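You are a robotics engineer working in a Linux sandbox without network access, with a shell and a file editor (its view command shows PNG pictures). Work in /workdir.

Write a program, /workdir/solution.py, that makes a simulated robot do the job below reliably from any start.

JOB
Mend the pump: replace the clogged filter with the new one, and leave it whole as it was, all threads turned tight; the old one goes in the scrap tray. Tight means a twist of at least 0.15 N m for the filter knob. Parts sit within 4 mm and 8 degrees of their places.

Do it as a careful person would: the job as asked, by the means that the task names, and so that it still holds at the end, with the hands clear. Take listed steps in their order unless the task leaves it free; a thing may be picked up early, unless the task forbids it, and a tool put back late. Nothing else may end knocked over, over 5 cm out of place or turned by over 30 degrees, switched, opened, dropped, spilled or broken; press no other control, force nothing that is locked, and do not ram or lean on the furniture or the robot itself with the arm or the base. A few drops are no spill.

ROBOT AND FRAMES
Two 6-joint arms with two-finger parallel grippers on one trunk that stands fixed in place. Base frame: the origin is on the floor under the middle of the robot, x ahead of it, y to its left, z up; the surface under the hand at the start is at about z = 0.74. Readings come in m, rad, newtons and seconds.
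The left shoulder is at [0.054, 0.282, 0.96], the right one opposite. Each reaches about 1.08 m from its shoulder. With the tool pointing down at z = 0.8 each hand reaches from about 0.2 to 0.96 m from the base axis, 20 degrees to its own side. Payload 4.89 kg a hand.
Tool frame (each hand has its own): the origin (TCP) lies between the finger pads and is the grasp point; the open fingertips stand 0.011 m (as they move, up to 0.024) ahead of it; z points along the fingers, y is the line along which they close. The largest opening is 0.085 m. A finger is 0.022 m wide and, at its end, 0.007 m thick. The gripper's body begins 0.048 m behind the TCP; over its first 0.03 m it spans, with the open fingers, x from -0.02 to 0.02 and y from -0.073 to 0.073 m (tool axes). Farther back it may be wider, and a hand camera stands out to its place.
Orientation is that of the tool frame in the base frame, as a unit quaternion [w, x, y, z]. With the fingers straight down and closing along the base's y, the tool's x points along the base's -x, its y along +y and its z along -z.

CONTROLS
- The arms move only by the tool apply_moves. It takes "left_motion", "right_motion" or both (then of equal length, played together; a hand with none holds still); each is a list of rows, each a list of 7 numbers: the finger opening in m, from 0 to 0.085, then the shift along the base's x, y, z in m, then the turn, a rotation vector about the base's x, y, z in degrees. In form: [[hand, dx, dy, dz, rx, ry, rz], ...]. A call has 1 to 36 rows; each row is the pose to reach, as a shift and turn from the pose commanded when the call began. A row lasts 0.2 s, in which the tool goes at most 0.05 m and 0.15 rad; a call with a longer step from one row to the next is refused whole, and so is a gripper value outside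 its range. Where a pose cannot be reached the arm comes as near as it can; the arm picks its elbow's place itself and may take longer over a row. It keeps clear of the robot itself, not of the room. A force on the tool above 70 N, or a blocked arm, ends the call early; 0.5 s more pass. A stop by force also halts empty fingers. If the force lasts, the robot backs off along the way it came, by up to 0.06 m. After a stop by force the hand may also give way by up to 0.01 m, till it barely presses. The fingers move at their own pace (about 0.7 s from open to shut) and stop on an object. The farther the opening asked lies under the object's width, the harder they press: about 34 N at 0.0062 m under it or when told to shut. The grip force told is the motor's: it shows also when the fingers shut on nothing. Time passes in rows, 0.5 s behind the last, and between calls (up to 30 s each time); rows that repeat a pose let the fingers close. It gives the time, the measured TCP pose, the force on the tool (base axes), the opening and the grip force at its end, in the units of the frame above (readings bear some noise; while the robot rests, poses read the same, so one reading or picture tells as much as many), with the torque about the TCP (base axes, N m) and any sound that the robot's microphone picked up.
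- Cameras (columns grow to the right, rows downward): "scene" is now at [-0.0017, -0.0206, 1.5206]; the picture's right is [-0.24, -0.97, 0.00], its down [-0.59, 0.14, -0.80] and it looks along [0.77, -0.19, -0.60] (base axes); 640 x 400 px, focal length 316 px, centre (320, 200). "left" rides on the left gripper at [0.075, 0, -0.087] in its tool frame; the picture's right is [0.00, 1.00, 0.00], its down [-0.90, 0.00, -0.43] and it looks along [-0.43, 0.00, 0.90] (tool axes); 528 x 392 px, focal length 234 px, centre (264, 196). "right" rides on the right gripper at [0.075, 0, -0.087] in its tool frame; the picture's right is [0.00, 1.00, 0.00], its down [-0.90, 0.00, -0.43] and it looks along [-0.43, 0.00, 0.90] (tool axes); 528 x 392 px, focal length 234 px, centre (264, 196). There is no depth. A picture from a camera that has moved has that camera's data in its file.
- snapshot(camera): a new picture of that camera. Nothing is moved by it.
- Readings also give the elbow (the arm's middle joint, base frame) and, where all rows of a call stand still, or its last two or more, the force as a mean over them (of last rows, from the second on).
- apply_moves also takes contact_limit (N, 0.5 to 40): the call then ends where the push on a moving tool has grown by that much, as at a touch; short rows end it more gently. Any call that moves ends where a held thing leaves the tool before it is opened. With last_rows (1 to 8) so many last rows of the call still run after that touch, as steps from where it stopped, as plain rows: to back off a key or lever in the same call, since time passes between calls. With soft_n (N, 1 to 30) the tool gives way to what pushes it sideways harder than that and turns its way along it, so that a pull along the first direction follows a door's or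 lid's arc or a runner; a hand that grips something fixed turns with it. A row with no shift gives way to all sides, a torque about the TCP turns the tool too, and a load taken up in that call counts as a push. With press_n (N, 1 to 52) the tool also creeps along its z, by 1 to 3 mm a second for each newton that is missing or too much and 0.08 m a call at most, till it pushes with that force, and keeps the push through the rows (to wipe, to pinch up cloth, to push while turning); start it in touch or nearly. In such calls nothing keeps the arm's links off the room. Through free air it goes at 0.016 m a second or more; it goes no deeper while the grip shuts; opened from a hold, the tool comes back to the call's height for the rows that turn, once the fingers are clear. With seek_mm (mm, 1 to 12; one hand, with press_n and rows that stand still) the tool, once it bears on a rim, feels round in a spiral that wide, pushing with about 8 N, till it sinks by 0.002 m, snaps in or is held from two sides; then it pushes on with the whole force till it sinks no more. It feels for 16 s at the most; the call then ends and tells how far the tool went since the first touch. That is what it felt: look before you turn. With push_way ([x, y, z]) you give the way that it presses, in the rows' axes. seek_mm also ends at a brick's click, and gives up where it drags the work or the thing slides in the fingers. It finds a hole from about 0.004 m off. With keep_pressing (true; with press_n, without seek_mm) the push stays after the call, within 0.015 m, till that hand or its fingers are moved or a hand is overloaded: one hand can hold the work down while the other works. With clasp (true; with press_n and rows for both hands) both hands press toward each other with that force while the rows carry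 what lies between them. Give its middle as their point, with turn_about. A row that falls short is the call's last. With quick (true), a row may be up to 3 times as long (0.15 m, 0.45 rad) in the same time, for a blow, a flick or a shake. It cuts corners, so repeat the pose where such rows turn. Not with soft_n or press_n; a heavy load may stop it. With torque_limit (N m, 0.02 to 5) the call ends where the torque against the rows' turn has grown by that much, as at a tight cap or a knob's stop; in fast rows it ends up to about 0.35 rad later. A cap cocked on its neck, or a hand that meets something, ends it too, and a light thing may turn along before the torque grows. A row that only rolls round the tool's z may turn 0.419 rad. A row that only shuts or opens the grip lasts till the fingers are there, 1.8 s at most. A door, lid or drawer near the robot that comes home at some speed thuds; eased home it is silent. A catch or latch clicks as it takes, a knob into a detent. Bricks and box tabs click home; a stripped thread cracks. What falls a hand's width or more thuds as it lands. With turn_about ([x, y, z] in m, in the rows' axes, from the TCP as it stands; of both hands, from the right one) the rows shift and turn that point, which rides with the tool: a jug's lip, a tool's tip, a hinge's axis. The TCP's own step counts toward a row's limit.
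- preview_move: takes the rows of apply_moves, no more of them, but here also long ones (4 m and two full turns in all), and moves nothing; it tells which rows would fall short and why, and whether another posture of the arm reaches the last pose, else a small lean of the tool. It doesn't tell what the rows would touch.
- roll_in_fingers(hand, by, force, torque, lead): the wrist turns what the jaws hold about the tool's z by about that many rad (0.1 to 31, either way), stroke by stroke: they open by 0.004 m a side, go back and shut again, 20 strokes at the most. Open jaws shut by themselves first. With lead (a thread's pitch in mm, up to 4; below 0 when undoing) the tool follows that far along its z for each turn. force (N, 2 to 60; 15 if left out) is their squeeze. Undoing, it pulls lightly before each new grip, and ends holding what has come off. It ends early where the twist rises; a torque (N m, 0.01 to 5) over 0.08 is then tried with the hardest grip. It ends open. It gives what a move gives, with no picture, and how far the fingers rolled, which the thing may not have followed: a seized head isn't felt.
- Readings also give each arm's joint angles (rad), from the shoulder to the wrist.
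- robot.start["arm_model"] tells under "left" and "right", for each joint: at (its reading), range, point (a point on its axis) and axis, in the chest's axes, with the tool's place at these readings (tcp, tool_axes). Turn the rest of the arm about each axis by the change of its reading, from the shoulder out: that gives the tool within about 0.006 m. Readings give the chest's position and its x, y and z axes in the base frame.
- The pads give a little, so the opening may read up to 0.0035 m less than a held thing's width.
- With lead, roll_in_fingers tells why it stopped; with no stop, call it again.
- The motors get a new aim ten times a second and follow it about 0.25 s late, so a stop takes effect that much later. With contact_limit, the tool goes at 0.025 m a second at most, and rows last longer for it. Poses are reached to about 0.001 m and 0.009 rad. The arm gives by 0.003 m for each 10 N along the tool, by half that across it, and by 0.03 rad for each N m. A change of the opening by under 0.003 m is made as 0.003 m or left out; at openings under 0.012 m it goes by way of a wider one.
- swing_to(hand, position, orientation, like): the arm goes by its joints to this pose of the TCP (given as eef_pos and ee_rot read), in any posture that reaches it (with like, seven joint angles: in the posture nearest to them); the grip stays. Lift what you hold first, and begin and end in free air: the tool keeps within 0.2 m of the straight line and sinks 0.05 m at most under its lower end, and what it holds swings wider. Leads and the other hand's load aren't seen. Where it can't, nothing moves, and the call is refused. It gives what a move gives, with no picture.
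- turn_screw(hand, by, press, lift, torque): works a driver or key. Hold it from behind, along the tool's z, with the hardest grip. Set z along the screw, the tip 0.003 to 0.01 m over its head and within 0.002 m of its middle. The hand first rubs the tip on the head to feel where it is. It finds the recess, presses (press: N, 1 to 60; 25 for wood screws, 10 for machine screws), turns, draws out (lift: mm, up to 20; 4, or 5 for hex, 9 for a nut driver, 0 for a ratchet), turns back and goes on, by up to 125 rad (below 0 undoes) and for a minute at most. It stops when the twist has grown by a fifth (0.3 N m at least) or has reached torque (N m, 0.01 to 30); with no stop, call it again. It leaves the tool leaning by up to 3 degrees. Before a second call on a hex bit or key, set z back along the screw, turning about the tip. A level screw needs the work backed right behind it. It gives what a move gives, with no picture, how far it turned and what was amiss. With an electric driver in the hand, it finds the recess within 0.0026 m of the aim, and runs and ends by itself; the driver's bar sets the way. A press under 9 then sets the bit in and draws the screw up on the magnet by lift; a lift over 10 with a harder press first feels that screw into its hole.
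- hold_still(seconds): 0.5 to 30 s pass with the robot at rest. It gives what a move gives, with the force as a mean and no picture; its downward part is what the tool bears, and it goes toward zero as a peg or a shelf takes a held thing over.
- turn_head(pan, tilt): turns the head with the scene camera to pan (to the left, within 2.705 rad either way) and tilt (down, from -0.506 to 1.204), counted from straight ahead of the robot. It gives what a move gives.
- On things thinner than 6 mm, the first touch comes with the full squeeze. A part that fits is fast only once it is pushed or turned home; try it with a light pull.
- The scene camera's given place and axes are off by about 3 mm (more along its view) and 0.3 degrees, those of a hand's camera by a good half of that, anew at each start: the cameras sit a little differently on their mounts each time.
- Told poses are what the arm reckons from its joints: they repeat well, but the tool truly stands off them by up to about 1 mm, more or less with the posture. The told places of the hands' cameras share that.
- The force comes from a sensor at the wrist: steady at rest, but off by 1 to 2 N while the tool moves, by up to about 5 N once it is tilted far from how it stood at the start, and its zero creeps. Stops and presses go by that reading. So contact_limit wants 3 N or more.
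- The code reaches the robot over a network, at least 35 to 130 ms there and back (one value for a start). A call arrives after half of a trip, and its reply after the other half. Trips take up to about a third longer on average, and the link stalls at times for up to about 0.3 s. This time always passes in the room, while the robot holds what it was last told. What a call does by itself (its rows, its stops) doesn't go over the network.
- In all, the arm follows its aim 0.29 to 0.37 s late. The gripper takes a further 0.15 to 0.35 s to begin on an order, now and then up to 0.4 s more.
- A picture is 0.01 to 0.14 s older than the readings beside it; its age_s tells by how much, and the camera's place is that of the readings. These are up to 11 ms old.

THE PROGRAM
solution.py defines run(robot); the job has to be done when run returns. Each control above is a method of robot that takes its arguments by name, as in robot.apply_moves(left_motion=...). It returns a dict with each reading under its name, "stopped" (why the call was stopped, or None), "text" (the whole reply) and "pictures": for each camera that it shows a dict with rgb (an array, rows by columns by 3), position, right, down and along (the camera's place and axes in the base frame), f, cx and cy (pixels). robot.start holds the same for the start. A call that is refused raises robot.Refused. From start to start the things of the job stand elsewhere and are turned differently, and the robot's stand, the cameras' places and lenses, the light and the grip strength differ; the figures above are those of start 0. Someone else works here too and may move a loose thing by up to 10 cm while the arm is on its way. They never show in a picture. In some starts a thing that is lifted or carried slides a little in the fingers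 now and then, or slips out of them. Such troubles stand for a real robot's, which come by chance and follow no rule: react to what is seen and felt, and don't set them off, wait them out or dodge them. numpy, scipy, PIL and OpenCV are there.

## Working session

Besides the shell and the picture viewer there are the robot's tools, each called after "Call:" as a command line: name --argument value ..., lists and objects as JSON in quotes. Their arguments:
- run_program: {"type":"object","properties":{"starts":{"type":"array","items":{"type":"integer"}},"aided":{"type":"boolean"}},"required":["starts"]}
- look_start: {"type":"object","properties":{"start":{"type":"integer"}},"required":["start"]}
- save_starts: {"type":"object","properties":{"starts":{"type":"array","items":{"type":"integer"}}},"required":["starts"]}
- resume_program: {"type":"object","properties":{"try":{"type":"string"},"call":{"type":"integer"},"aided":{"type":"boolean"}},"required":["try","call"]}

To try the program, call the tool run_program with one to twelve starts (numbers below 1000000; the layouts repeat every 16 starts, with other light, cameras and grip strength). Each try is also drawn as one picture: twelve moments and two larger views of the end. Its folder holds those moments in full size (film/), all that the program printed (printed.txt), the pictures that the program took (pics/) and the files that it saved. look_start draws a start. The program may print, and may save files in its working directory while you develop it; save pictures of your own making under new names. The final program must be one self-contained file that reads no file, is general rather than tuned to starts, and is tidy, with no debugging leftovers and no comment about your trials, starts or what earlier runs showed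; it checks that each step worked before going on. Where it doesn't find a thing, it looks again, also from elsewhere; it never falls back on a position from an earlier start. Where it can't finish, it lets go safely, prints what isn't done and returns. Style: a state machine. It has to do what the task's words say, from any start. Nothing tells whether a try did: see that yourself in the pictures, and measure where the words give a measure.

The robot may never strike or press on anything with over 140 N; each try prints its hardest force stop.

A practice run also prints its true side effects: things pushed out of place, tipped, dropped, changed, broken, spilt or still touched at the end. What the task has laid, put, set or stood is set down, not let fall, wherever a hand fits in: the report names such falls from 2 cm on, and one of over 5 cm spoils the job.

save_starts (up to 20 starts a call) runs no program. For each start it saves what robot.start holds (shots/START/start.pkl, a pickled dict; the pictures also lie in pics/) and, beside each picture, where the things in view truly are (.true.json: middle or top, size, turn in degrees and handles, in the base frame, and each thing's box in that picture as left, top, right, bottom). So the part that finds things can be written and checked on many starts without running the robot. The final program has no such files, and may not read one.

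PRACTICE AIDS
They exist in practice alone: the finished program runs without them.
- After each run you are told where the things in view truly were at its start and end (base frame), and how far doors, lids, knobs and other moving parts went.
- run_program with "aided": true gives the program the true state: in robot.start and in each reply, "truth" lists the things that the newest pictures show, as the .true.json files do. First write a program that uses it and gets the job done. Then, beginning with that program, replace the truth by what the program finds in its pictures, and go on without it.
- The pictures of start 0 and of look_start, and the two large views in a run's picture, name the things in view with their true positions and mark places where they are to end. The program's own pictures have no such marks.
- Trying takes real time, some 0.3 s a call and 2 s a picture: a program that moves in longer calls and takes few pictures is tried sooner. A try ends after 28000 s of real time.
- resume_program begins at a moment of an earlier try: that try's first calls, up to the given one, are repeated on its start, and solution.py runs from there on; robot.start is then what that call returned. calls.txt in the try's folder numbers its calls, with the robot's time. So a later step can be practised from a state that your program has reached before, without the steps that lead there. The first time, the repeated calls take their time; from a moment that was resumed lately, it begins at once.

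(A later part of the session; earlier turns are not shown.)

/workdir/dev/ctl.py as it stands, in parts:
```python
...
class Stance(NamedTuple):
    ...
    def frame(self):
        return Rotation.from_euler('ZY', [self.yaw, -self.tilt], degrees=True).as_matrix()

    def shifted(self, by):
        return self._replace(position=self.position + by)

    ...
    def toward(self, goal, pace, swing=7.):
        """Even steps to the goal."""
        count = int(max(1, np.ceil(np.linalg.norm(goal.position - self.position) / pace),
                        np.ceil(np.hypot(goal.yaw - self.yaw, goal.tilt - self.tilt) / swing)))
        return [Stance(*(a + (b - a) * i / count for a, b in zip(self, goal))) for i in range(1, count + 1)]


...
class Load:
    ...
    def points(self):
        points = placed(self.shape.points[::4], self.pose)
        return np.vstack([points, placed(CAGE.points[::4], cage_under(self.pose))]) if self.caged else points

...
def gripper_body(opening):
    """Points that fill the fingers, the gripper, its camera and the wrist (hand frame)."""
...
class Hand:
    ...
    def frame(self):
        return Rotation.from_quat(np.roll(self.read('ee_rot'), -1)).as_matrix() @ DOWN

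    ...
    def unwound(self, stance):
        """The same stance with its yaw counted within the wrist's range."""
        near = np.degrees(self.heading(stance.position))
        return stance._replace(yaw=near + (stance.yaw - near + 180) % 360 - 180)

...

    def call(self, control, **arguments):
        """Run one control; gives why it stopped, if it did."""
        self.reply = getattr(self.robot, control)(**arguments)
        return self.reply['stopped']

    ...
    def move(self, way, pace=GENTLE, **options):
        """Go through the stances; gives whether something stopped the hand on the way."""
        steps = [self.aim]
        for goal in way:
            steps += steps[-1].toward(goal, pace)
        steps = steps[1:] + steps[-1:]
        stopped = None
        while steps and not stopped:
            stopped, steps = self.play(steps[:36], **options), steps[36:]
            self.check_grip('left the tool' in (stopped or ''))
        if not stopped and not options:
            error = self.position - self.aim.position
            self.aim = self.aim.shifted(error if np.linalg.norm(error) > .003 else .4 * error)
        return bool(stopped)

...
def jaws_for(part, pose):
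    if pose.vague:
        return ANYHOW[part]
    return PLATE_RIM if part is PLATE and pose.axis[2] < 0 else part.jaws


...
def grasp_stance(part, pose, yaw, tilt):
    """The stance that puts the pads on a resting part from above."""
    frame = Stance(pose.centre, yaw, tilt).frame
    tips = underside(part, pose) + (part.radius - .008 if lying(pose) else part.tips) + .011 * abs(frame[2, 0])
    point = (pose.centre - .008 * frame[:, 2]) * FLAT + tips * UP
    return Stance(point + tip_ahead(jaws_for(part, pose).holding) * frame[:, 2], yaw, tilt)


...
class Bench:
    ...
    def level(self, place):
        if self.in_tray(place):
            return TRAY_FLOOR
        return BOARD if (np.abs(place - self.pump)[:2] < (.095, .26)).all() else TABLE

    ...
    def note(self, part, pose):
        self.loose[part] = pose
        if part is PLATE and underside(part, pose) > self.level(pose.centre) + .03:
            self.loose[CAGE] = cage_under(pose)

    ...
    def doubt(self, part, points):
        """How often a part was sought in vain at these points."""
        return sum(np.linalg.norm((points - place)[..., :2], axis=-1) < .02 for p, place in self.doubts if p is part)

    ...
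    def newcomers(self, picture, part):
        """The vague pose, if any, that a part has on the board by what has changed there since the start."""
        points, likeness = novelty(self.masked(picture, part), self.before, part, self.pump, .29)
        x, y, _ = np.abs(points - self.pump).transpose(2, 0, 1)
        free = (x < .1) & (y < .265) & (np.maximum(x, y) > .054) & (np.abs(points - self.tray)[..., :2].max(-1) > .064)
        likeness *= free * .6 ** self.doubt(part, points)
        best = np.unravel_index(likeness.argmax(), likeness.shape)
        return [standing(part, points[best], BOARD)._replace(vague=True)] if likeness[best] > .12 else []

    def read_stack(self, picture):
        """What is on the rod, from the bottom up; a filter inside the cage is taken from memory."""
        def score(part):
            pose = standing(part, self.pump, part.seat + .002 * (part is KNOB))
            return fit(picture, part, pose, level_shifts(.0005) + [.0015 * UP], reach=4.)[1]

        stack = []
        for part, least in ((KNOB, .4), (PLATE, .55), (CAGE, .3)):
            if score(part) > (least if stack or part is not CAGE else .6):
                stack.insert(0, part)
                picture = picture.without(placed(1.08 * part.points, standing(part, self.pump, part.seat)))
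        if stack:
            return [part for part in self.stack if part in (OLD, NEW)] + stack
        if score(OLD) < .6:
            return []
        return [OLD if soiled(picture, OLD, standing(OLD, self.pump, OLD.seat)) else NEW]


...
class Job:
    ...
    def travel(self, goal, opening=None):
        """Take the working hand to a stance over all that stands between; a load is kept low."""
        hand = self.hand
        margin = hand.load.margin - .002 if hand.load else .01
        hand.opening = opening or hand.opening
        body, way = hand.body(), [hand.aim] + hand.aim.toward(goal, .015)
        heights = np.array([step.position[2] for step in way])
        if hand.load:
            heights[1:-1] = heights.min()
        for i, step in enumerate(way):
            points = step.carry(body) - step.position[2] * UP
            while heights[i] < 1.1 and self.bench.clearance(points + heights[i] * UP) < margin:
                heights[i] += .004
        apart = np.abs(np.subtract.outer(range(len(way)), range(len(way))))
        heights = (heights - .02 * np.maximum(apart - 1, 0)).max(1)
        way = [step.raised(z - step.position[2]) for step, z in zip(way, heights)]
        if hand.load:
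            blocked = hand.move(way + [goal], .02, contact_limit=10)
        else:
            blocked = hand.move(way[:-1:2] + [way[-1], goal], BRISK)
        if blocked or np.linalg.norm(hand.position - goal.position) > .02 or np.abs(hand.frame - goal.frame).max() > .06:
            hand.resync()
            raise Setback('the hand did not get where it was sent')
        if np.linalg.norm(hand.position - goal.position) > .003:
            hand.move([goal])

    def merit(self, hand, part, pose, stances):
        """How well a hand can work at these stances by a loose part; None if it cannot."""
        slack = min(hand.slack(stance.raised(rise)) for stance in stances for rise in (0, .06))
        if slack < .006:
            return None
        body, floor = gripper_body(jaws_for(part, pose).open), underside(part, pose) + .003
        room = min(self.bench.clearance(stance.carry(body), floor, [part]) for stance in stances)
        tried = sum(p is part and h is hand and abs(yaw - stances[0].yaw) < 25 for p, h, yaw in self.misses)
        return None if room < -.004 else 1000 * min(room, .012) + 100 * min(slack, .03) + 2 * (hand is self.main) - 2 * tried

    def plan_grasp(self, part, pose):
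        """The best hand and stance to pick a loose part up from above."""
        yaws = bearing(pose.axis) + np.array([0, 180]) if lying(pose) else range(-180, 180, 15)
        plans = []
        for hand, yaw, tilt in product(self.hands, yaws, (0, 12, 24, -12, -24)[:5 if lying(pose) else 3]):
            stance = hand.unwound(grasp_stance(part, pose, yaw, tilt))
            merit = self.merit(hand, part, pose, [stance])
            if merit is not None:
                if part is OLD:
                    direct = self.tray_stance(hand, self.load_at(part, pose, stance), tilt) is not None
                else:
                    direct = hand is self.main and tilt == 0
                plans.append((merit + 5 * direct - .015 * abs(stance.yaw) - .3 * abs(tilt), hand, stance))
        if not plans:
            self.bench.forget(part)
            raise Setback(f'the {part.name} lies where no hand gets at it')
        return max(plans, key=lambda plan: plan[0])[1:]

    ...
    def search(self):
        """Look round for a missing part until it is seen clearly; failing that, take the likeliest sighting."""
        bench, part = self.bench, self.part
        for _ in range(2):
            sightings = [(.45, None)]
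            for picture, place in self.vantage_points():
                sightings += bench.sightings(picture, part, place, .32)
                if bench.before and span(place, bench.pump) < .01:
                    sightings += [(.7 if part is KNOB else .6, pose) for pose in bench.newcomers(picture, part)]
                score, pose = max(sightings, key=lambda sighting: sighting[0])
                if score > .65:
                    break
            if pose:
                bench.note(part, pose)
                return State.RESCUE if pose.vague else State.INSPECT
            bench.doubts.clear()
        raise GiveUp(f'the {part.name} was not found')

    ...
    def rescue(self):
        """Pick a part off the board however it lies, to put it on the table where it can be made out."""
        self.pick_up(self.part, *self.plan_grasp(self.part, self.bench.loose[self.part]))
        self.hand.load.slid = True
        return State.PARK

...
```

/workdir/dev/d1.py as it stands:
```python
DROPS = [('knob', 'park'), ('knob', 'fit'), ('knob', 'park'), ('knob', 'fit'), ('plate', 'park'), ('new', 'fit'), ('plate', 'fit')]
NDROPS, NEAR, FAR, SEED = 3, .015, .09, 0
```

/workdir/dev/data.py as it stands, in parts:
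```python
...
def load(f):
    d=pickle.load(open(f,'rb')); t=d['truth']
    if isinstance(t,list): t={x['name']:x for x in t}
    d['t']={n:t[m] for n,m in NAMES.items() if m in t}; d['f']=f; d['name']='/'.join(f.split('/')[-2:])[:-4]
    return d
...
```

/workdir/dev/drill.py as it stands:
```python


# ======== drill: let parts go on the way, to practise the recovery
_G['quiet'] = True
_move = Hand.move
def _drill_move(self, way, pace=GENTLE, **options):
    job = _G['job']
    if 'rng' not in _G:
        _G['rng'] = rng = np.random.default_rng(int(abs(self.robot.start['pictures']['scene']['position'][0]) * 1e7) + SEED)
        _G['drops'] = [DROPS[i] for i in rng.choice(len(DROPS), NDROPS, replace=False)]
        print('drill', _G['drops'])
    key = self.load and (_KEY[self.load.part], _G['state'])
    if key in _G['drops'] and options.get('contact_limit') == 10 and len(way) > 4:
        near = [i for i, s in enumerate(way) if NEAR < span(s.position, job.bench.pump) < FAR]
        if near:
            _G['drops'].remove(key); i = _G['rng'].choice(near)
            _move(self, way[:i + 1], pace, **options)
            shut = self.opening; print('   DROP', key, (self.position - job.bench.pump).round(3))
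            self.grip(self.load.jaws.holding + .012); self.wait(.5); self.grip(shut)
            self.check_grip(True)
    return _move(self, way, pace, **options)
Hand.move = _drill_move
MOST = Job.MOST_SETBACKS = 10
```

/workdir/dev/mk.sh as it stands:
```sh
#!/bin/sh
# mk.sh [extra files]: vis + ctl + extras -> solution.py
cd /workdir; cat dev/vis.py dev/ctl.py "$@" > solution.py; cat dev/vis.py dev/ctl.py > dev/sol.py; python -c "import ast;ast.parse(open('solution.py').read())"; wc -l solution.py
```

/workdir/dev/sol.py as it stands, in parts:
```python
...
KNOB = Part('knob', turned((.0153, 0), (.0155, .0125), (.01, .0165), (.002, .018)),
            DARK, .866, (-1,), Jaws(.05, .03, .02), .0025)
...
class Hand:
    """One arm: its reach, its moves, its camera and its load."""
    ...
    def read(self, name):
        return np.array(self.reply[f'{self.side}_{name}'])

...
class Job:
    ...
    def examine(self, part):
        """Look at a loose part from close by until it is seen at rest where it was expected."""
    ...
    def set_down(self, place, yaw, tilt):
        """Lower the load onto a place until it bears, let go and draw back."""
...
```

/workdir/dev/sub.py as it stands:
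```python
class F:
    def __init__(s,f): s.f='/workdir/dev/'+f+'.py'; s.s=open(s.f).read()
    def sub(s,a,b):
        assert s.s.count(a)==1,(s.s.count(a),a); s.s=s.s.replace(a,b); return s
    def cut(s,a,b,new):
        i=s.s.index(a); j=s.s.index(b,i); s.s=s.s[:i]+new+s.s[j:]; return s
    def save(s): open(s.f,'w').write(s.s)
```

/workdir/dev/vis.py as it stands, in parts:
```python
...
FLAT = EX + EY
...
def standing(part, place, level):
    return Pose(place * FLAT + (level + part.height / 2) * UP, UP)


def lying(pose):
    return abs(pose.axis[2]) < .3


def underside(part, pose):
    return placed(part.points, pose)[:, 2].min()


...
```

```bash
cd /workdir && grep -n -A16 "STAND_UP" runs/023_start35/log.txt | head -40; ls runs/023_start35 | head -5; n=$(grep -m1 -A3 "STAND_UP" runs/023_start35/log.txt | grep -o "FETCH #[0-9]*" | grep -o "[0-9]*"); echo $n; sed -n "$((n-6)),$((n+40))p" runs/023_start35/calls.txt | cut -c1-200
```

```text
128:STAND_UP #279 t683 p90 knob
129-   hold knob right yaw 90 tilt 35 0.0301 31.4 [ -4.955  -0.15  -19.382] err [-0.7 -1.9 -0. ] tilt 180
130-   load p93 shift 0.5   err [-0.7 -1.9 -0.3] tilt 180
131-FETCH #291 t705 p93 
132-Setback: the hand did not get where it was sent
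133-RECOVER #292 t707 p93 
134-Setback: the hand did not get where it was sent
135-RECOVER #296 t714 p93 
136-Setback: the hand did not get where it was sent
137-RECOVER #299 t719 p93 
138-Setback: the hand did not get where it was sent
139-RECOVER #302 t723 p93 
140-Setback: the hand did not get where it was sent
141-RECOVER #305 t728 p93 
142-Setback: the hand did not get where it was sent
143-RECOVER #308 t733 p93 
144-Setback: the hand did not get where it was sent
--
150:STAND_UP #320 t753 p96 knob
151-   hold knob right yaw -89 tilt 0 0.0297 30.7 [ -0.855    0.374  -15.3937] err [0.1 0.8 0.5] tilt 85
152-   load p99 shift 0.6   err [-0.1  0.8  0.3] tilt 85
153-FETCH #332 t779 p99 
154-   sight p100 knob 0.83 [ 0.592 -0.21   0.756] [ 1. -0.  0.] err [0.3 0.4 0.5] tilt 85 next 0.62
155:STAND_UP #334 t780 p100 knob
156-   hold knob right yaw -0 tilt -55 0.0297 30.0 [ -3.7991  -0.0193 -21.1316] err [0.4 0.6 0.5] tilt 85
157-   load p103 shift 1.6   err [0.5 0.6 1. ] tilt 85
158-FETCH #346 t801 p103 
159-   sight p104 knob 0.98 [ 0.593 -0.209  0.749] [0. 0. 1.] err [-0.1  0.5  0. ] tilt 0 next 0.53
160-   hold knob right yaw 0 tilt 0 0.0297 36.8 [  0.3318   0.2035 -16.6004] err [ 0.4  0.8 -0. ] tilt 0
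161-   load p107 shift 0.1   err [-0.1  0.8  0.1] tilt 0
162-FIT #356 t815 p107 knob
163-   DROP ('knob', 'fit') [-0.033 -0.024  0.908]
164-Setback: the knob slipped out of the fingers
165-Giving up: too many setbacks. Not done: fitting the knob, tightening the knob.
166-END t840 cpu 23
000_start.pkl
001_find_pump_scene.pkl
002_calibrate.pkl
003_calibrate.pkl
004_calibrate.pkl
291
285 695.1 s snapshot
286 696.4 s apply_moves
287 696.5 s snapshot
288 700.5 s apply_moves
289 702.3 s apply_moves
290 703.8 s apply_moves
291 705.4 s apply_moves
292 707.1 s apply_moves
293 708.6 s apply_moves
294 710.0 s apply_moves
295 712.6 s hold_still
296 713.7 s apply_moves
297 714.8 s apply_moves
298 717.4 s hold_still
299 718.6 s apply_moves
300 719.7 s apply_moves
301 722.3 s hold_still
302 723.4 s apply_moves
303 724.4 s apply_moves
304 727.0 s hold_still
305 728.1 s apply_moves
306 729.0 s apply_moves
307 731.6 s hold_still
308 732.7 s apply_moves
309 733.6 s apply_moves
310 736.2 s hold_still
311 737.6 s apply_moves
312 738.5 s apply_moves
313 741.1 s hold_still
314 744.4 s apply_moves
315 744.5 s snapshot
316 749.1 s apply_moves
317 749.2 s snapshot
318 751.5 s hold_still
319 753.0 s apply_moves
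320 753.1 s snapshot
321 755.3 s apply_moves
322 758.0 s apply_moves
323 758.1 s snapshot
324 759.6 s apply_moves
325 762.2 s hold_still
326 762.4 s snapshot
327 763.7 s apply_moves
328 763.8 s snapshot
329 773.5 s apply_moves
330 775.5 s apply_moves
331 777.1 s apply_moves
```

```bash
cd /workdir && cat dev/res.py; cat dev/_res.py | head -40; cat dev/x2.py; ls runs/023_start35/09*.pkl; python - <<'E'
import pickle,glob,numpy as np
np.set_printoptions(precision=3,suppress=True)
for f in sorted(glob.glob('runs/023_start35/09[0-6]*.pkl')):
    d=pickle.load(open(f,'rb')); r=d['read']; print(f,d['call'],np.array(r['right_joint angles']),np.array(r['right_eef_pos']),np.array(r['right_ee_rot']))
E
```

```text
"""res.py snapshot.pkl experiment.py : builds solution.py that restores the job at that snapshot and runs experiment's go(job)."""
import sys,pickle,base64,os,subprocess,re
f,exp=sys.argv[1:3]; d=pickle.load(open(f,'rb')); d.pop('pic')
n=int(re.search(r'start(\d+)',f).group(1)); sp=os.path.join(os.path.dirname(f),'000_start.pkl')
st=pickle.load(open(sp if os.path.exists(sp) else '/workdir/shots/%d/start.pkl'%(n%16),'rb'))
d['arm_model']=st['arm_model']; d['n']=int(os.path.basename(f)[:3])
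open('/workdir/dev/_res.py','w').write('''
import base64
_D = pickle.loads(base64.b64decode(%r))
def restore(robot):
    d = _D; P = {v: k for k, v in _KEY.items()}
    robot.start = dict(d['read'], arm_model=d['arm_model']); _G['last'] = d['read']; _G['calls'] = d['call']; _G['n'] = d['n']; _G['truth'].update(d['truth'])
    job = _G['job'] = Job(robot); job.calibrated = True
    job.bench = b = Bench(d['pump'], d['tray']); b.stack = [P[k] for k in d['stack']]; b.loose = {P[k]: Pose(*v) for k, v in d['loose'].items()}
    for h in job.hands:
        h.mount = d['mount'][h.side]; h.opening = float(h.read('gripper_width'))
        if h.side == d['side']: job.hand = h
    job.main = max(job.hands, key=lambda h: h.slack(Stance(b.pump + .93 * UP)))
    if d['load']:
        p = P[d['load'][0]]; job.hand.load = Load(p, Pose(*d['load'][1]), p.jaws, d['load'][2], *d['load'][3:]); job.hand.opening = p.jaws.shut
    return job
def main(robot): go(restore(robot))
'''%base64.b64encode(pickle.dumps(d)))
subprocess.run(['/workdir/dev/mk.sh','dev/log.py','dev/_res.py',exp]); print('resume call',d['call'])

import base64
_D = pickle.loads(base64.b64decode(b'gASVPxoAAAAAAAB9lCiMBXRydXRolH2UKIwKbmV3IGZpbHRlcpR9lCiMBG5hbWWUjApuZXcgZmlsdGVylIwGY2VudHJllF2UKEc/6PXCj1wo9ke/n752yLQ5WEc/7MzMzMzMzWWMBHNpemWUXZQoRz+jdLxqfvnbRz+jdLxqfvnbRz+haHKwIMScZYwDeWF3lEdATgAAAAAAAIwEdGlsdJRLAIwKZm9vdF90b3BfepRdlChHP+xBiTdLxqhHP+1YEGJN0vJldYwLZmlsdGVyIGNhZ2WUfZQoaAWMC2ZpbHRlciBjYWdllGgHXZQoRz/kMSbpeNT+Rz+uNT987ZFoRz/oSbpeNT99ZWgJXZQoRz+oEGJN0vGqRz+oEGJN0vGqRz+jdLxqfvnbZWgLR8BWQAAAAAAAaAxLAGgNXZQoRz/nrhR64UeuRz/o5WBBiTdMZXWMEGZpbHRlciBlbmQgcGxhdGWUfZQoaAWMEGZpbHRlciBlbmQgcGxhdGWUaAddlChHP+QxJul41P5HP641P3ztkWhHP+keuFHrhR9laAldlChHP6mZmZmZmZpHP6mZmZmZmZpHP4ysCDEm6XllaAtHwFZAAAAAAABoDEsAaA1dlChHP+jlYEGJN0xHP+lYEGJN0vJldYwLZmlsdGVyIGtub2KUfZQoaAWMC2ZpbHRlciBrbm9ilGgHXZQoRz/kKPXCj1wpR7+euFHrhR64Rz/n987ZFocrZWgJXZQoRz+euFHrhR64Rz+euFHrhR64Rz+SbpeNT987ZWgLR8BWgAAAAAAAaAxLAGgNXZQoRz/nrhR64UeuRz/oQYk3S8aoZXWMDmNsb2dnZWQgZmlsdGVylH2UKGgFjA5jbG9nZ2VkIGZpbHRlcpRoB12UKEc/6bItDlYEGUe/y8an752yLUc/6MzMzMzMzWVoCV2UKEc/o3S8an7520c/o3S8an7520c/oWhysCDEnGVoC0fAVkAAAAAAAGgMSwBoDV2UKEc/6EGJN0vGqEc/6VgQYk3S8mV1jApwdW1wIHNjcmFwlH2UKGgFjApwdW1wIHNjcmFwlIwDdG9wlF2UKEc/6aHKwIMSb0e/y4UeuFHrhUc/6EGJN0vGqGVoCV2UKEc/up++dsi0OUc/up++dsi0OWVoC0fAVoAAAAAAAHWMD2JhdGggd2F0ZXIgcHVtcJR9lChoBYwPYmF0aCB3YXRlciBwdW1wlGgHXZQoRz/pcKPXCj1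xR7+euFHrhR64Rz/p++dsi0OWZWgJXZQoRz+srAgxJul5Rz+1gQYk3S8bRz+987ZFocrBZWgLR8BWQAAAAAAAaAxLAGgNXZQoRz/oIMSbpeNURz/r3ztkWhysZXWME3NsYXRlIHNlcnZpY2UgYm9hcmSUfZQoaAWME3NsYXRlIHNlcnZpY2UgYm9hcmSUaAddlChHP+j987ZFoctHv564UeuFHrhHP+hJul41P31laAldlChHP+Cj1wo9cKRHP8hR64UeuFJHP6N0vGp++dtlaAtHwFaAAAAAAABoDEsAaA1dlChHP+euFHrhR65HP+jlYEGJN0xldYwMcHVtcCBsZWFmbGV0lH2UKGgFjAxwdW1wIGxlYWZsZXSUaAddlChHP+/Gp++dsi1Hv7aHKwIMSbpHP+vvnbItDlZlaAldlChHP9rhR64UeuFHP8i0OVgQYk5HP9D1wo9cKPZlaAtHwFaAAAAAAABoDEsAaA1dlChHP+euFHrhR65HP/AUeuFHrhRldYwKc2NyYXAgdHJheZR9lChoBYwKc2NyYXAgdHJheZRoB12UKEc/6aHKwIMSb0e/y4UeuFHrhUc/6HrhR64Ue2VoCV2UKEc/vCj1wo9cKUc/vCj1wo9cKUc/locrAgxJumVoC0fAVoAAAAAAAGgMSwBoDV2UKEc/6CDEm6XjVEc/6NT987ZFomV1jBRzbWFsbCB5ZWxsb3cgdC1zaGlydJR9lCiMBG5hbWWUjBRzbWFsbCB5ZWxsb3cgdC1zaGlydJSMBmNlbnRyZZRdlChHP+zEm6XjU/hHv9zdLxqfvndHP+i0OVgQYk5ljAdjb3JuZXJzlF2UKF2UKEc/7++dsi0OVke/364UeuFHrkc/5752yLQ5WGVdlChHP+p++dsi0OVHv9aHKwIMSbpHP+fO2RaHKwJlXZQoRz/piTdLxqfwR7/ZmZmZmZmaRz/nztkWhysCZV2UKEc/7kWhysCDEke/4jU/fO2RaEc/5++dsi0OVmVljAV0b3BfepRHP+s7ZFocrAiMC293bl9jb3JuZXJzlF2UKF2UKEc/6j1wo9cKPUe/3S8an752yUc/57ZFocrAg2VdlChHP+yLQ5WBBiVHv9ybpeNT989HP+e2RaHKwINlXZQoRz/uVgQYk3S8R7/hkWhysCDFRz/ntkWhysCDZV2UKEc/6wIMSbpeNUe/1++dsi0OVkc/57ZFocrAg2VljAlsaWVzX29wZW6URz/JmZmZmZmajARuZWNrlF2UKEc/73S8an7520e/3kWhysCDEkc/59cKPXCj12V1dYwEc2lkZZSMBXJpZ2h0lIwEY2FsbJRLWYwEcmVhZJR9lCiMB3N0b3BwZWSUTowEdGV4dJRYcAMAAHQ6IDMyMS4xCmxlZnRfZWVmX3BvczogWzAuNDc5OCwgMC40MiwgMS4wODAxXQpsZWZ0X2VlX3JvdDogWzAuMDAxLCAwLjAwMiwgMS4wLCAwLjBdCmxlZnRfZm9yY2U6IFstMC41LCAwLjIsIC0wLjFdCmxlZnRfbWVhbiBmb3JjZTogWy0wLjMsIDAuMDUsIC0wLjM1XQpsZWZ0X2Z0X3RvcnF1ZTogWy0wLjAyLCAtMC4wNywgLTAuMDFdCmxlZnRfZ3JpcHBlcl93aWR0aDogMC4wNTY3CmxlZnRfZ3JpcF9mb3JjZTogMC4wCmxlZnRfam9pbnQgYW5nbGVzOiBbLTAuMzI1LCAtMC4yMTYsIDAuMCwgMS45MjIsIDEuNzA5LCAxLjU3MSwgLTAuMzI2XQpsZWZ0X2VsYm93OiBbLTAuMDI0MSwgMC4zODQsIDEuMzc1MV0KcmlnaHRfZWVmX3BvczogWzAuNzc5NiwgLTAuMDMxNSwgMC45MTg3XQpyaWdodF9lZV9yb3Q6IFswLjAwMSwgMC4wLCAxLjAsIDAuMDAyXQpyaWdodF9mb3JjZTogWy0wLjgsIDAuMiwgMC4xXQpyaWdodF9tZWFuIGZvcmNlOiBbLTAuNzEsIDAuNSwgMC4wNl0KcmlnaHRfZnRfdG9ycXVlOiBbLTAuMDQsIC0wLjEsIDAuMF0KcmlnaHRfZ3JpcHBlcl93aWR0aDogMC4wMjUyCnJpZ2h0X2dyaXBfZm9yY2U6IDEzLjAKcmlnaHRfam9pbnQgYW5nbGVzOiBbMC4zMywgMC44NTksIDAuMCwgMC45MDksIDEuNzcyLCAxLjU2NywgMC4zM10KcmlnaHRfZWxib3c6IFswLjM2MTksIC0wLjMwOSwgMS4yMzc5XQpyaWdodCBqb2ludHMgYWxsb3cgYSB0dXJuIGFib3V0IHRoZSB0b29sJ3MgeiBvZjogWzIuNjE4LCAtMy4zMTZdCmNoZXN0IHBvc2l0aW9uOiB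bMC4wLCAwLjAwMDEsIDAuOTYwMV0KY2hlc3QgYXhlczogW1sxLjAsIDAuMCwgMC4wXSwgWzAuMCwgMS4wLCAwLjBdLCBbMC4wLCAwLjAsIDEuMF1dCmhlYWQgcGFuLCB0aWx0OiBbLTAuMjQxLCAwLjY0OF2UjAF0lEdAdBGZmZmZmowMbGVmdF9lZWZfcG9zlF2UKEc/3rULDye7MEc/2uFHrhR64Uc/8UgW8AaNuWWMC2xlZnRfZWVfcm90lF2UKEc/UGJN0vGp/Ec/YGJN0vGp/Ec/8AAAAAAAAEcAAAAAAAAAAGWMCmxlZnRfZm9yY2WUXZQoR7/gAAAAAAAARz/JmZmZmZmaR7+5mZmZmZmaZYwPbGVmdF9tZWFuIGZvcmNllF2UKEe/0zMzMzMzM0c/qZmZmZmZmke/1mZmZmZmZmWMDmxlZnRfZnRfdG9ycXVllF2UKEe/lHrhR64Ue0e/seuFHrhR7Ee/hHrhR64Ue2WMEmxlZnRfZ3JpcHBlcl93aWR0aJRHP60HyEtdzGSMD2xlZnRfZ3JpcF9mb3JjZZRHAAAAAAAAAACMEWxlZnRfam9pbnQgYW5nbGVzlF2UKEe/1MzMzMzMzUe/y6XjU/fO2UcAAAAAAAAAAEc//sCDEm6XjUc/+1gQYk3S8kc/+SLQ5WBBiUe/1N0vGp++d2WMCmxlZnRfZWxib3eUXZQoR7+YraufVZs9Rz/Yk3S8an76Rz/2AGjbi6xxZYwNcmlnaHRfZWVmX3Bvc5RdlChHP+jye7L+xW1Hv6AgxJul41RHP+1l/YraufVljAxyaWdodF9lZV9yb3SUXZQoRz9QYk3S8an8RwAAAAAAAAAARz/wAAAAAAAARz9gYk3S8an8ZYwLcmlnaHRfZm9yY2WUXZQoR7/pmZmZmZmaRz/JmZmZmZmaRz+5mZmZmZmaZYwQcmlnaHRfbWVhbiBmb3JjZZRdlChHv+a4UeuFHrhHP+AAAAAAAABHP664UeuFHrhljA9yaWdodF9mdF90b3JxdWWUXZQoR7+keuFHrhR7R7+5mZmZmZmaRwAAAAAAAAAAZYwTcmlnaHRfZ3JpcHBlcl93aWR0aJRHP5nOB19v0iCMEHJpZ2h0X2dyaXBfZm9yY2WUR0AqAAAAAAAAjBJyaWdodF9qb2ludCBhbmdsZXOUXZQoRz/VHrhR64UfRz/rfO2RaHKwRwAAAAAAAAAARz/tFocrAgxKRz/8WhysCDEnRz/5Em6XjU/fRz/VHrhR64UfZYwLcmlnaHRfZWxib3eUXZQoRz/XKV6eGwiaR7/TxqfvnbItRz/zznA6+36RZYwvcmlnaHQgam9pbnRzIGFsbG93IGEgdHVybiBhYm91dCB0aGUgdG9vbCdzIHogb2aUXZQoR0AE8an752yLR8AKhysCDEm6ZYwOY2hlc3QgcG9zaXRpb26UXZQoRwAAAAAAAAAARz8aNuLrHEMtRz/uuSOinHeaZYwKY2hlc3QgYXhlc5RdlChdlChHP/AAAAAAAABHAAAAAAAAAABHAAAAAAAAAABlXZQoRwAAAAAAAAAARz/wAAAAAAAARwAAAAAAAAAAZV2UKEcAAAAAAAAAAEcAAAAAAAAAAEc/8AAAAAAAAGVljA5oZWFkIHBhbiwgdGlsdJRdlChHv87ZFocrAgxHP+S8an752yNldYwFbW91bnSUfZQojARsZWZ0lIwWbnVtcHkuX2NvcmUubXVsdGlhcnJheZSMDF9yZWNvbnN0cnVjdJSTlIwFbnVtcHmUjAduZGFycmF5lJOUSwCFlEMBYpSHlFKUKEsBSwOFlGiVjAVkdHlwZZSTlIwCZjiUiYiHlFKUKEsDjAE8lE5OTkr/////Sv////9LAHSUYolDGAAAAAAAAAAAAAAAAAAAAAAAAAAAAAAAAJR0lGJoXGiUaJdLAIWUaJmHlFKUKEsBSwOFlGihiUMY1jnJsUHlYL/3hsBy4SdTP2ISy792JUg/lHSUYnWMBHB1bXCUaJRol0sAhZRomYeUUpQoSwFLA4WUaKGJQxjAra7BUPnoP/46ZjOt2Z+/AAAAAAAAAACUdJRijAR0cmF5lGiUaJdLAIWUaJmHlFKUKEsBSwOFlGihiUMYkMDKoUW26T9QlUOLbOfLvwAAAAAAAAAAlHSUYowFc3RhY2uUXZSMBWxvb3NllH2UKIwEa25vYpRolGiXSwCFlGiZh5RSlChLAUsDhZRooYlDGAGZm9zWL+Q/gnNGlPYGn78rhxbZzvfnP5R0lGJolGiXSwCFlGiZh5RSlChLAUsDhZRooYlDGAAAAAAAAAAAAAAAAAAAAAAAAAAAAADwP5R0lGKGlIwFcGxhdGWUaJRol0sAhZRomYeUUpQoSwFLA4WUaKGJQxiImhz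KXy3kP83LKR3YY64/H4XrUbge6T+UdJRiaJRol0sAhZRomYeUUpQoSwFLA4WUaKGJQxgAAAAAAAAAAAAAAAAAAAAAAAAAAAAA8D+UdJRihpSMBGNhZ2WUaJRol0sAhZRomYeUUpQoSwFLA4WUaKGJQxiImhzKXy3kP83LKR3YY64/fT81XrpJ6D+UdJRiaNWGlIwDb2xklGiUaJdLAIWUaJmHlFKUKEsBSwOFlGihiUMYQyjq1wG06T8S02BZpeDLv83MzMzMzOg/lHSUYmiUaJdLAIWUaJmHlFKUKEsBSwOFlGihiUMYAAAAAAAAAAAAAAAAAAAAAAAAAAAAAPA/lHSUYoaUdYwEbG9hZJSMA25ld5RolGiXSwCFlGiZh5RSlChLAUsDhZRooYlDGCcguKqCKjI/BJ4twBNaAb/uIU2VdEGTv5R0lGJolGiXSwCFlGiZh5RSlChLAUsDhZRooYlDGM2zj3RIYmA/zbOPdEhicD9WVlEH6//vP5R0lGKGlGiUaJdLAIWUaJmHlFKUKEsBSwJLAoaUaKGJQyDGyNKKV1pwQLDrI6mvRmtA87HPzJlVcEDQottKS8lvQJR0lGKHlIwJYXJtX21vZGVslH2UKIwEbGVmdJR9lCiMAmF0lF2UKEc/pXKbKA8Swkc/uCvovBacJEc/JkhA4XGfgEc/+3kJa7mMfkc//QLy+Yc/+0c/+SFCb+cYqEc/pEkSmIj4YmWMBXJhbmdllF2UKF2UKEfAB7yJ9AooeEdAB7yJ9AooeGVdlChHv/qHaews5GVHP/9GvOhTOxBlXZQoRwAAAAAAAAAARwAAAAAAAAAAZV2UKEc/od+5OJtSAEdABuYSg5BC2WVdlChHv/JuQ6p5u65HQBMPGp++dsllXZQoR8AHvIn0Cih4R0AHvIn0Cih4ZV2UKEfACG9EkSmIkEdACG9EkSmIkGVljAVwb2ludJRdlChdlChHP664UeuFHrhHP9rhR64UeuFHAAAAAAAAAABlXZQoRz+rwBo24uscRz/SDe0ojOcERwAAAAAAAAAAZV2UKEc/q8AaNuLrHEc/0g3tKIznBEcAAAAAAAAAAGVdlChHP7mMfigkC3hHP9pSvTw2ETRHP9sUEgW8AaNlXZQoRz/eufVZs9B9Rz/ZTjvNNahYRz/VGCqZML4OZV2UKEc/3mMfigkC3kc/0S8an752yUc/1RgqmTC+DmVdlChHP+JllK9PDYRHP9DqSowVTJhHP81qFh5PdmBlZYwEYXhpc5RdlChdlChHAAAAAAAAAABHAAAAAAAAAABHv/AAAAAAAABlXZQoRz+lc+qzZ6D5Rz/v+KCQLeANRwAAAAAAAAAAZV2UKEcAAAAAAAAAAEcAAAAAAAAAAEcAAAAAAAAAAGVdlChHP6Vz6rNnoPlHP+/4oJAt4A1HAAAAAAAAAABlXZQoR7+lc+qzZ6D5R7/v+KCQLeANRwAAAAAAAAAAZV2UKEc/7/igkC3gDUe/pXPqs2eg+Uc/Wjbi6xxDLWVdlChHv1o24uscQy1HPyo24uscQy1HP/AAAAAAAABlZYwGc2xpZGVzlF2UKImJiYmJiYlljAN0Y3CUXZQoRz/iZzgdfb9IRz/Q6Kcd5prURz+2c4HX2/SIZYwJdG9vbF9heGVzlF2UKF2UKEe/8AAAAAAAAEc/Y6kqMFUyYUe/Wjbi6xxDLWVdlChHP2OpKjBVMmFHP/AAAAAAAABHvyo24uscQy1lXZQoRz9aNuLrHEMtR78qNuLrHEMtR7/wAAAAAAAAZWV1jAVyaWdodJR9lChqCgEAAF2UKEc/hXFLnLaEjEe/w9a2WpqASUcAAAAAAAAAAEc/+/vc8DB/JEc/+X7vXsgMdEc/+RxDLKV6eEc/hzltCRfWtmVqDAEAAF2UKF2UKEfAB7yJ9AooeEdAB7yJ9AooeGVdlChHv/qHaews5GVHP/9GvOhTOxBlXZQoRwAAAAAAAAAARwAAAAAAAAAAZV2UKEc/od+5OJtSAEdABuYSg5BC2WVdlChHv/JuQ6p5u65HQBMPGp++dsllXZQoR8AHvIn0Cih4R0AHvIn0Cih4ZV2UKEfACG9EkSmIkEdACG9EkSmIkGVlahUBAABdlChdlChHP664UeuFHrhHv9rhR64UeuFHAAAAAAAAAABlXZQoRz+uANG3F1jiR7/SDEm6XjU/RwAAAAAAAAAAZV2UKEc/rgDRtxdY4ke/0gxJul41P0cAAAAAAAAAAGVdlChHv3dY4hllK9RHv9p6D5CWu5lHP9rfpD/lyR1lXZQoRz/Yt4A0bcXWR7/aNuLrHEMtRz/aSowVTJhfZV2UKEc/2KIznA6+4Ee/0hYeT3Zf2Uc/2kqMFUyYX2VdlChHP98G9pRGc4JHv9ICdSVGCqZ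HP9PkJa7mMfllZWoeAQAAXZQoXZQoRwAAAAAAAAAARwAAAAAAAAAARz/wAAAAAAAAZV2UKEe/hYEGJN0vG0c/7/8uSOinHkcAAAAAAAAAAGVdlChHAAAAAAAAAABHAAAAAAAAAABHAAAAAAAAAABlXZQoR7+FgQYk3S8bRz/v/y5I6KceRwAAAAAAAAAAZV2UKEc/hYEGJN0vG0e/7/8uSOinHkcAAAAAAAAAAGVdlChHv+//Lkjopx5Hv4WBBiTdLxtHP0BiTdLxqfxlXZQoR79AYk3S8an8Rz9W8AaNuLrHR7/wAAAAAAAAZWVqJwEAAF2UKImJiYmJiYllaikBAABdlChHP98FUyYXwb5Hv9H/Lkjopx5HP8WX9itq59VlaisBAABdlChdlChHv/AAAAAAAABHP0o24uscQy1HP0BiTdLxqfxlXZQoRz9KNuLrHEMtRz/wAAAAAAAARz9W8AaNuLrHZV2UKEe/QGJN0vGp/Ec/VvAGjbi6x0e/8AAAAAAAAGVldXWMAW6USx11Lg=='))
def restore(robot):
    d = _D; P = {v: k for k, v in _KEY.items()}
    robot.start = dict(d['read'], arm_model=d['arm_model']); _G['last'] = d['read']; _G['calls'] = d['call']; _G['n'] = d['n']; _G['truth'].update(d['truth'])
    job = _G['job'] = Job(robot); job.calibrated = True
    job.bench = b = Bench(d['pump'], d['tray']); b.stack = [P[k] for k in d['stack']]; b.loose = {P[k]: Pose(*v) for k, v in d['loose'].items()}
    for h in job.hands:
        h.mount = d['mount'][h.side]; h.opening = float(h.read('gripper_width'))
        if h.side == d['side']: job.hand = h
    job.main = max(job.hands, key=lambda h: h.slack(Stance(b.pump + .93 * UP)))
    if d['load']:
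        p = P[d['load'][0]]; job.hand.load = Load(p, Pose(*d['load'][1]), p.jaws, d['load'][2], *d['load'][3:]); job.hand.opening = p.jaws.shut
    return job
def main(robot): go(restore(robot))
def tru(job, n):
    job.robot.snapshot(camera=job.hand.side); t = _G['truth'][_N[n]]
    return np.array(t['centre']), t['tilt']
def go(job):
    hand, bench = job.hand, job.bench; _G['quiet'] = True
    job.park()
    for ws in ((.031,), (.040, .036, .031), (.029,)):
        for k in range(7):
            c, _ = tru(job, 'new'); g0 = grasp_stance(NEW, standing(NEW, c + [.001 * (k % 3 - 1), .001 * (k - 3), 0], TABLE), 15 * k - 45, 0)
            hand.move([g0.raised(.04), g0]); tr = []
            for w in ws: hand.grip(w)
            for i in range(5): tr.append('%.1f/%.1f' % (hand.read('gripper_width') * 1e3, hand.read('grip_force'))); hand.wait(.5)
            c0, _ = tru(job, 'new'); p0 = hand.position
            hand.move([g0.raised(.05), g0.raised(.05).shifted(.06 * EX), g0.raised(.05)], .02); c1, tilt = tru(job, 'new')
            print(ws, *tr, (((c1 - c0) - (hand.position - p0)) * 1e3).round(0), tilt, hand.read('grip_force'))
            hand.feel(g0.raised(-.002), 3.5, GENTLE); hand.grip(.056); hand.wait(1.); hand.move([hand.aim.raised(.04)])
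runs/023_start35/090_fetch.pkl
runs/023_start35/091_stand_up.pkl
runs/023_start35/092_stand_up.pkl
runs/023_start35/093_stand_up.pkl
runs/023_start35/094_inspect.pkl
runs/023_start35/095_fetch.pkl
runs/023_start35/096_fetch.pkl
runs/023_start35/097_stand_up.pkl
runs/023_start35/098_stand_up.pkl
runs/023_start35/099_stand_up.pkl
runs/023_start35/090_fetch.pkl 279 [0.375 0.775 0.    1.365 2.14  1.573 0.374] [ 0.688 -0.029  0.81 ] [ 0.001 -0.001  1.    -0.001]
runs/023_start35/091_stand_up.pkl 282 [ 0.168  0.81   0.     1.628  2.552  0.967 -1.367] [ 0.688 -0.038  0.767] [ 0.212 -0.673  0.675  0.215]
runs/023_start35/092_stand_up.pkl 285 [ 0.168  0.81   0.     1.628  2.552  0.967 -1.365] [ 0.688 -0.038  0.768] [ 0.212 -0.673  0.675  0.215]
runs/023_start35/093_stand_up.pkl 287 [ 0.168  0.778  0.     1.628  2.519  0.967 -1.365] [ 0.688 -0.038  0.785] [ 0.212 -0.674  0.675  0.215]
runs/023_start35/094_inspect.pkl 315 [0.316 1.018 0.    0.581 1.599 1.58  0.316] [ 0.83 -0.03  0.93] [ 0.002  0.     1.    -0.004]
runs/023_start35/095_fetch.pkl 317 [0.377 0.77  0.    1.354 2.121 1.574 1.946] [ 0.688 -0.028  0.816] [ 0.001  0.707  0.708 -0.003]
runs/023_start35/096_fetch.pkl 320 [0.375 0.782 0.    1.335 2.112 1.574 1.927] [ 0.693 -0.027  0.815] [ 0.001  0.7    0.714 -0.003]
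```

```bash
cd /workdir && cat > dev/x3.py <<'E'
_play = Hand.play
def _p(self, steps, **o):
    r = _play(self, steps, **o)
    print('PLAY', len(steps), 'to', steps[-1].position, '%.0f %.0f' % steps[-1][1:], '->', self.position, 'aim %.0f %.0f' % self.aim[1:], self.read('joint angles').round(2), str(r)[:300])
    return r
Hand.play = _p
def go(job):
    hand, bench = job.hand, job.bench
    job.part = KNOB
    job.set_down(np.array([.688, -.029, 0]), 90, -55)
    try: job.examine(KNOB)
    except Setback as e: print(e); print(hand.reply['text'][:900])
E
python dev/res.py runs/023_start35/093_stand_up.pkl dev/x3.py
```

```text
1473 solution.py
resume call 287
```

Call:
resume_program --try "023_start35" --call 287 --aided true

```text
start 35: the program ran to its end; ended at 707 s after 5 calls; force stops 0; side effects: none; picture: runs/024_start35/film.png
truly, at the start (base frame, m): new filter middle [0.896, 0.093, 0.771], turned 16.0 degrees; filter cage middle [0.831, -0.03, 0.833], turned -90.0 degrees; filter end plate middle [0.831, -0.03, 0.859], turned -90.0 degrees; filter knob middle [0.831, -0.03, 0.875], turned -90.0 degrees; clogged filter middle [0.831, -0.03, 0.831], turned -90.0 degrees; pump scrap top [0.851, -0.215, 0.758], turned -90.0 degrees; bath water pump middle [0.845, -0.03, 0.812], turned -90.0 degrees
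truly, at the end (base frame, m): new filter middle [0.831, -0.03, 0.831], turned 22.0 degrees; filter cage middle [0.831, -0.03, 0.833], turned -89.0 degrees; filter end plate middle [0.831, -0.03, 0.859], turned -47.0 degrees; filter knob middle [0.693, -0.027, 0.755], turned 13.0 degrees; clogged filter middle [0.854, -0.215, 0.775], turned -89.0 degrees; pump scrap top [0.851, -0.215, 0.758], turned -90.0 degrees; bath water pump middle [0.845, -0.03, 0.812], turned -89.0 degrees; slate service board middle [0.831, -0.03, 0.759], turned -90.0 degrees; scrap tray middle [0.851, -0.215, 0.765], turned -90.0 degrees; pump leaflet middle [1.041, -0.03, 0.873], turned -90.0 degrees
0 setbacks 0 drops; chest axes: [[1.0, 0.0, 0.0], [0.0, 1.0, 0.0
```

```bash
cd /workdir && cut -c1-420 runs/024_start35/log.txt
```

```text
PLAY 16 to [ 0.6879 -0.0103  0.7745] 90 -55 -> [ 0.6873 -0.0102  0.7745] aim 90 -55 [ 0.62  1.28  0.    0.56  1.15  2.31 -0.69] None
   #289 t702 apply  the force on the tool changed by as much as was  [0.6873, -0.0104, 0.7645] [-1.3, 2.0, 2.9]
PLAY 8 to [ 0.6879 -0.0103  0.7565] 90 -55 -> [ 0.6873 -0.0104  0.7645] aim 90 -55 [ 0.62  1.29  0.    0.56  1.17  2.31 -0.69] stopped in row 6 (right hand): the force on the tool changed by as much as was asked; the commanded pose now lies on the row's line, as far along as the tool got
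PLAY 1 to [ 0.6873 -0.0104  0.7645] 90 -55 -> [ 0.6873 -0.0104  0.7645] aim 90 -55 [ 0.62  1.29  0.    0.56  1.17  2.31 -0.69] None
PLAY 4 to [ 0.6873 -0.0104  0.8095] 90 -55 -> [ 0.6873 -0.0101  0.81  ] aim 90 -55 [ 0.62  1.24  0.    0.55  1.1   2.31 -0.69] None
PLAY 30 to [ 0.6875 -0.0291  0.8157] -89 0 -> [ 0.6868 -0.0129  0.8103] aim -89 0 [ 0.55  1.44  0.    0.09  0.8   2.07 -0.49] None
the hand did not get where it was sent
t: 707.0
left_eef_pos: [0.48, 0.42, 1.0799]
left_ee_rot: [0.0, 0.0, 1.0, 0.0]
left_force: [0.8, 0.5, -0.8]
left_ft_torque: [-0.09, 0.11, 0.03]
left_gripper_width: 0.0847
left_grip_force: 0.1
left_joint angles: [-0.325, -0.215, 0.0, 1.922, 1.707, 1.571, -0.325]
left_elbow: [-0.0229, 0.385, 1.3751]
right_eef_pos: [0.6868, -0.0129, 0.8103]
right_ee_rot: [-0.335, -0.525, 0.745, -0.239]
right_force: [-0.9, 2.8, 2.0]
right_ft_torque: [-0.06, -0.17, 0.2]
right_gripper_width: 0.05
right_grip_force: 0.1
right_joint angles: [0.55, 1.436, 0.0, 0.086, 0.801, 2.066, -0.489]
right_elbow: [0.4151, -0.194, 1.017]
right hand out of reach, approached as far as the arm can: row 5 (row 5: joint 3 at its end (1 is at the shoulder); short by 0.001 m and 0.122 rad)
right joints allow a turn about the tool's z of: [3.491, -2.443]
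chest position: [-0.0001, -0.0, 0.96]
chest axes: [[1.0, 0.0, 0.0], [0.0, 1.0, 0.0
END t707 cpu 0
```

```bash
cd /workdir && cp dev/ctl.py /tmp/ctl_023.py && cp dev/vis.py /tmp/vis_023.py && cd dev && python - <<'E'
from sub import F
f=F('ctl')
f.sub('''    def call(self, control, **arguments):
''','''    def steps_through(self, stances, pace):
        steps = [self.aim]
        for goal in stances:
            steps += steps[-1].toward(goal, pace)
        return steps

    def way_to(self, goal):
        """Steps to a stance: straight, or with the hand set upright in between where only that stays within reach."""
        upright = [self.aim._replace(tilt=0), goal._replace(tilt=0)]
        ways = [self.steps_through(stops + [goal], .015) for stops in ([], upright[:1], upright[1:], upright)]
        return max(ways, key=lambda way: min(.005, *map(self.slack, way)))

    def call(self, control, **arguments):
''')
f.sub('''        steps = [self.aim]
        for goal in way:
            steps += steps[-1].toward(goal, pace)
        steps = steps[1:] + steps[-1:]
        stopped = None
''','''        steps = self.steps_through(way, pace)
        stopped, steps = None, steps[1:] + steps[-1:]
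''')
f.sub("hand.body(), [hand.aim] + hand.aim.toward(goal, .015)","hand.body(), hand.way_to(goal)")
f.sub('''        body, floor = gripper_body(jaws_for(part, pose).open), underside(part, pose) + .003
''','''        jaws, floor = jaws_for(part, pose), underside(part, pose) + .003
        body = np.vstack([gripper_body(jaws.open), gripper_body(jaws.holding)])
''')
f.sub('''        plans = []
        for hand, yaw, tilt in product(self.hands, yaws, (0, 12, 24, -12, -24)[:5 if lying(pose) else 3]):
            stance = hand.unwound(grasp_stance(part, pose, yaw, tilt))
''','''        tilts = (0, 12, 24, -12, -24) if lying(pose) else (0, 12, 24)
        shifts = (0, .006, -.006) if pose.vague else (0,)
        plans = []
        for hand, yaw, tilt, shift in product(self.hands, yaws, tilts, shifts):
            stance = hand.unwound(grasp_stance(part, pose, yaw, tilt))
            stance = stance.shifted(shift * stance.frame[:, 0] * FLAT)
''')
f.sub("plans.append((merit + 5 * direct - .015 * abs(stance.yaw) - .3 * abs(tilt), hand, stance))",
      "plans.append((merit + 5 * direct - .015 * abs(stance.yaw) - .3 * abs(tilt) - 600 * abs(shift), hand, stance))")
f.cut('''        free = (x < .1) &''','''    def read_stack''','''        edge = .005 if part is KNOB else part.radius
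        free = (x < .095 + edge) & (y < .26 + edge) & (np.maximum(x, y) > .054)
        likeness *= free & (np.abs(points - self.tray)[..., :2].max(-1) > .064)
        likeness *= (likeness == cv2.dilate(likeness, np.ones((9, 9)))) * .7 ** self.doubt(part, points)
        best = np.unravel_index(likeness.argmax(), likeness.shape)
        return [standing(part, points[best], self.level(points[best]))._replace(vague=True)] if likeness[best] > .12 else []

''')
f.sub('''            if pose:
                bench.note(part, pose)
''','''            if pose:
                if score < .65 and bench.doubt(part, pose.centre):  # it may lean on something
                    pose = standing(part, pose.centre, bench.level(pose.centre))._replace(vague=True)
                bench.note(part, pose)
''')
f.sub('"""Pick a part off the board however it lies, to put it on the table where it can be made out."""','"""Pick a part up however it lies, to put it on the open table where it can be made out."""')
f.save()
E
cd .. && cat dev/off.py | cut -c1-220; cat /tmp/t13.py | cut -c1-220
```

```text
import sys; sys.path.insert(0,'/workdir/dev')
from data import *
import sol as V, re, os
from sol import *
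np.set_printoptions(precision=4,suppress=True,linewidth=220)
P=dict(knob=KNOB,plate=PLATE,cage=CAGE,old=OLD,new=NEW)
class R:
    Refused=ValueError
def job_at(f):
    d=load(f); n=int(re.search(r'start(\d+)',f).group(1)); sp=os.path.join(os.path.dirname(f),'000_start.pkl')
    st=pickle.load(open(sp if os.path.exists(sp) else '/workdir/shots/%d/start.pkl'%(n%16),'rb'))
    r=R(); r.start=dict(d['read'],arm_model=st['arm_model']); job=Job(r)
    job.bench=b=Bench(d['pump'],d['tray']); b.stack=[P[k] for k in d['stack']]; b.loose={P[k]:Pose(*v) for k,v in d['loose'].items()}
    for h in job.hands:
        h.mount=d['mount'][h.side]
        if h.side==d['side']: job.hand=h
    job.main=max(job.hands,key=lambda h:h.slack(Stance(b.pump+.93*UP)))
    if d['load']: p=P[d['load'][0]]; job.hand.load=Load(p,Pose(*d['load'][1]),p.jaws,*d['load'][2:])
    return job,d,picture(V,d,job.hand.mount)
import sys; sys.path.insert(0,'/workdir/dev')
from off import *
import glob
for r in sorted(glob.glob('/workdir/runs/022_*')):
    j0,d0,p0=job_at(glob.glob(r+'/010_unscrew.pkl')[0]); ref=j0.bench.masked(p0,KNOB); last=None
    for f in sorted(glob.glob(r+'/*_search.pkl'))[1:]:
        job,d,pic=job_at(f); b=job.bench; b.before=ref
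        if np.linalg.norm(pic.origin-p0.origin)>.01: continue
        k=[k for k in ('old','new','cage','plate','knob') if k not in d['stack'] and k not in d['loose']][0]
        c=np.array(d['t'][k]['centre'])
        if last is not None and span(last,c)<.001: continue
        last=c; pose=b.newcomer(pic,P[k]); pts,l=newcomers(b.masked(pic,P[k]),ref,P[k],b.pump,.29)
        plan=None
        if pose:
            b.note(P[k],pose)
            try: h,s=job.plan_grasp(P[k],pose); plan=(h.side,round(s.yaw),s.tilt)
            except Setback: plan='none'
        print(d['name'],k,(c-b.pump).round(3),d['t'][k]['tilt'],pose and (((pose.centre-c)[:2]*1e3).round(0),'%.2f'%l.flat[np.linalg.norm((pts-pose.centre)[...,:2],axis=-1).argmin()]),plan)
```

```bash
cd /workdir && dev/mk.sh dev/log.py dev/drill.py dev/d1.py
```

```text
1487 solution.py
```

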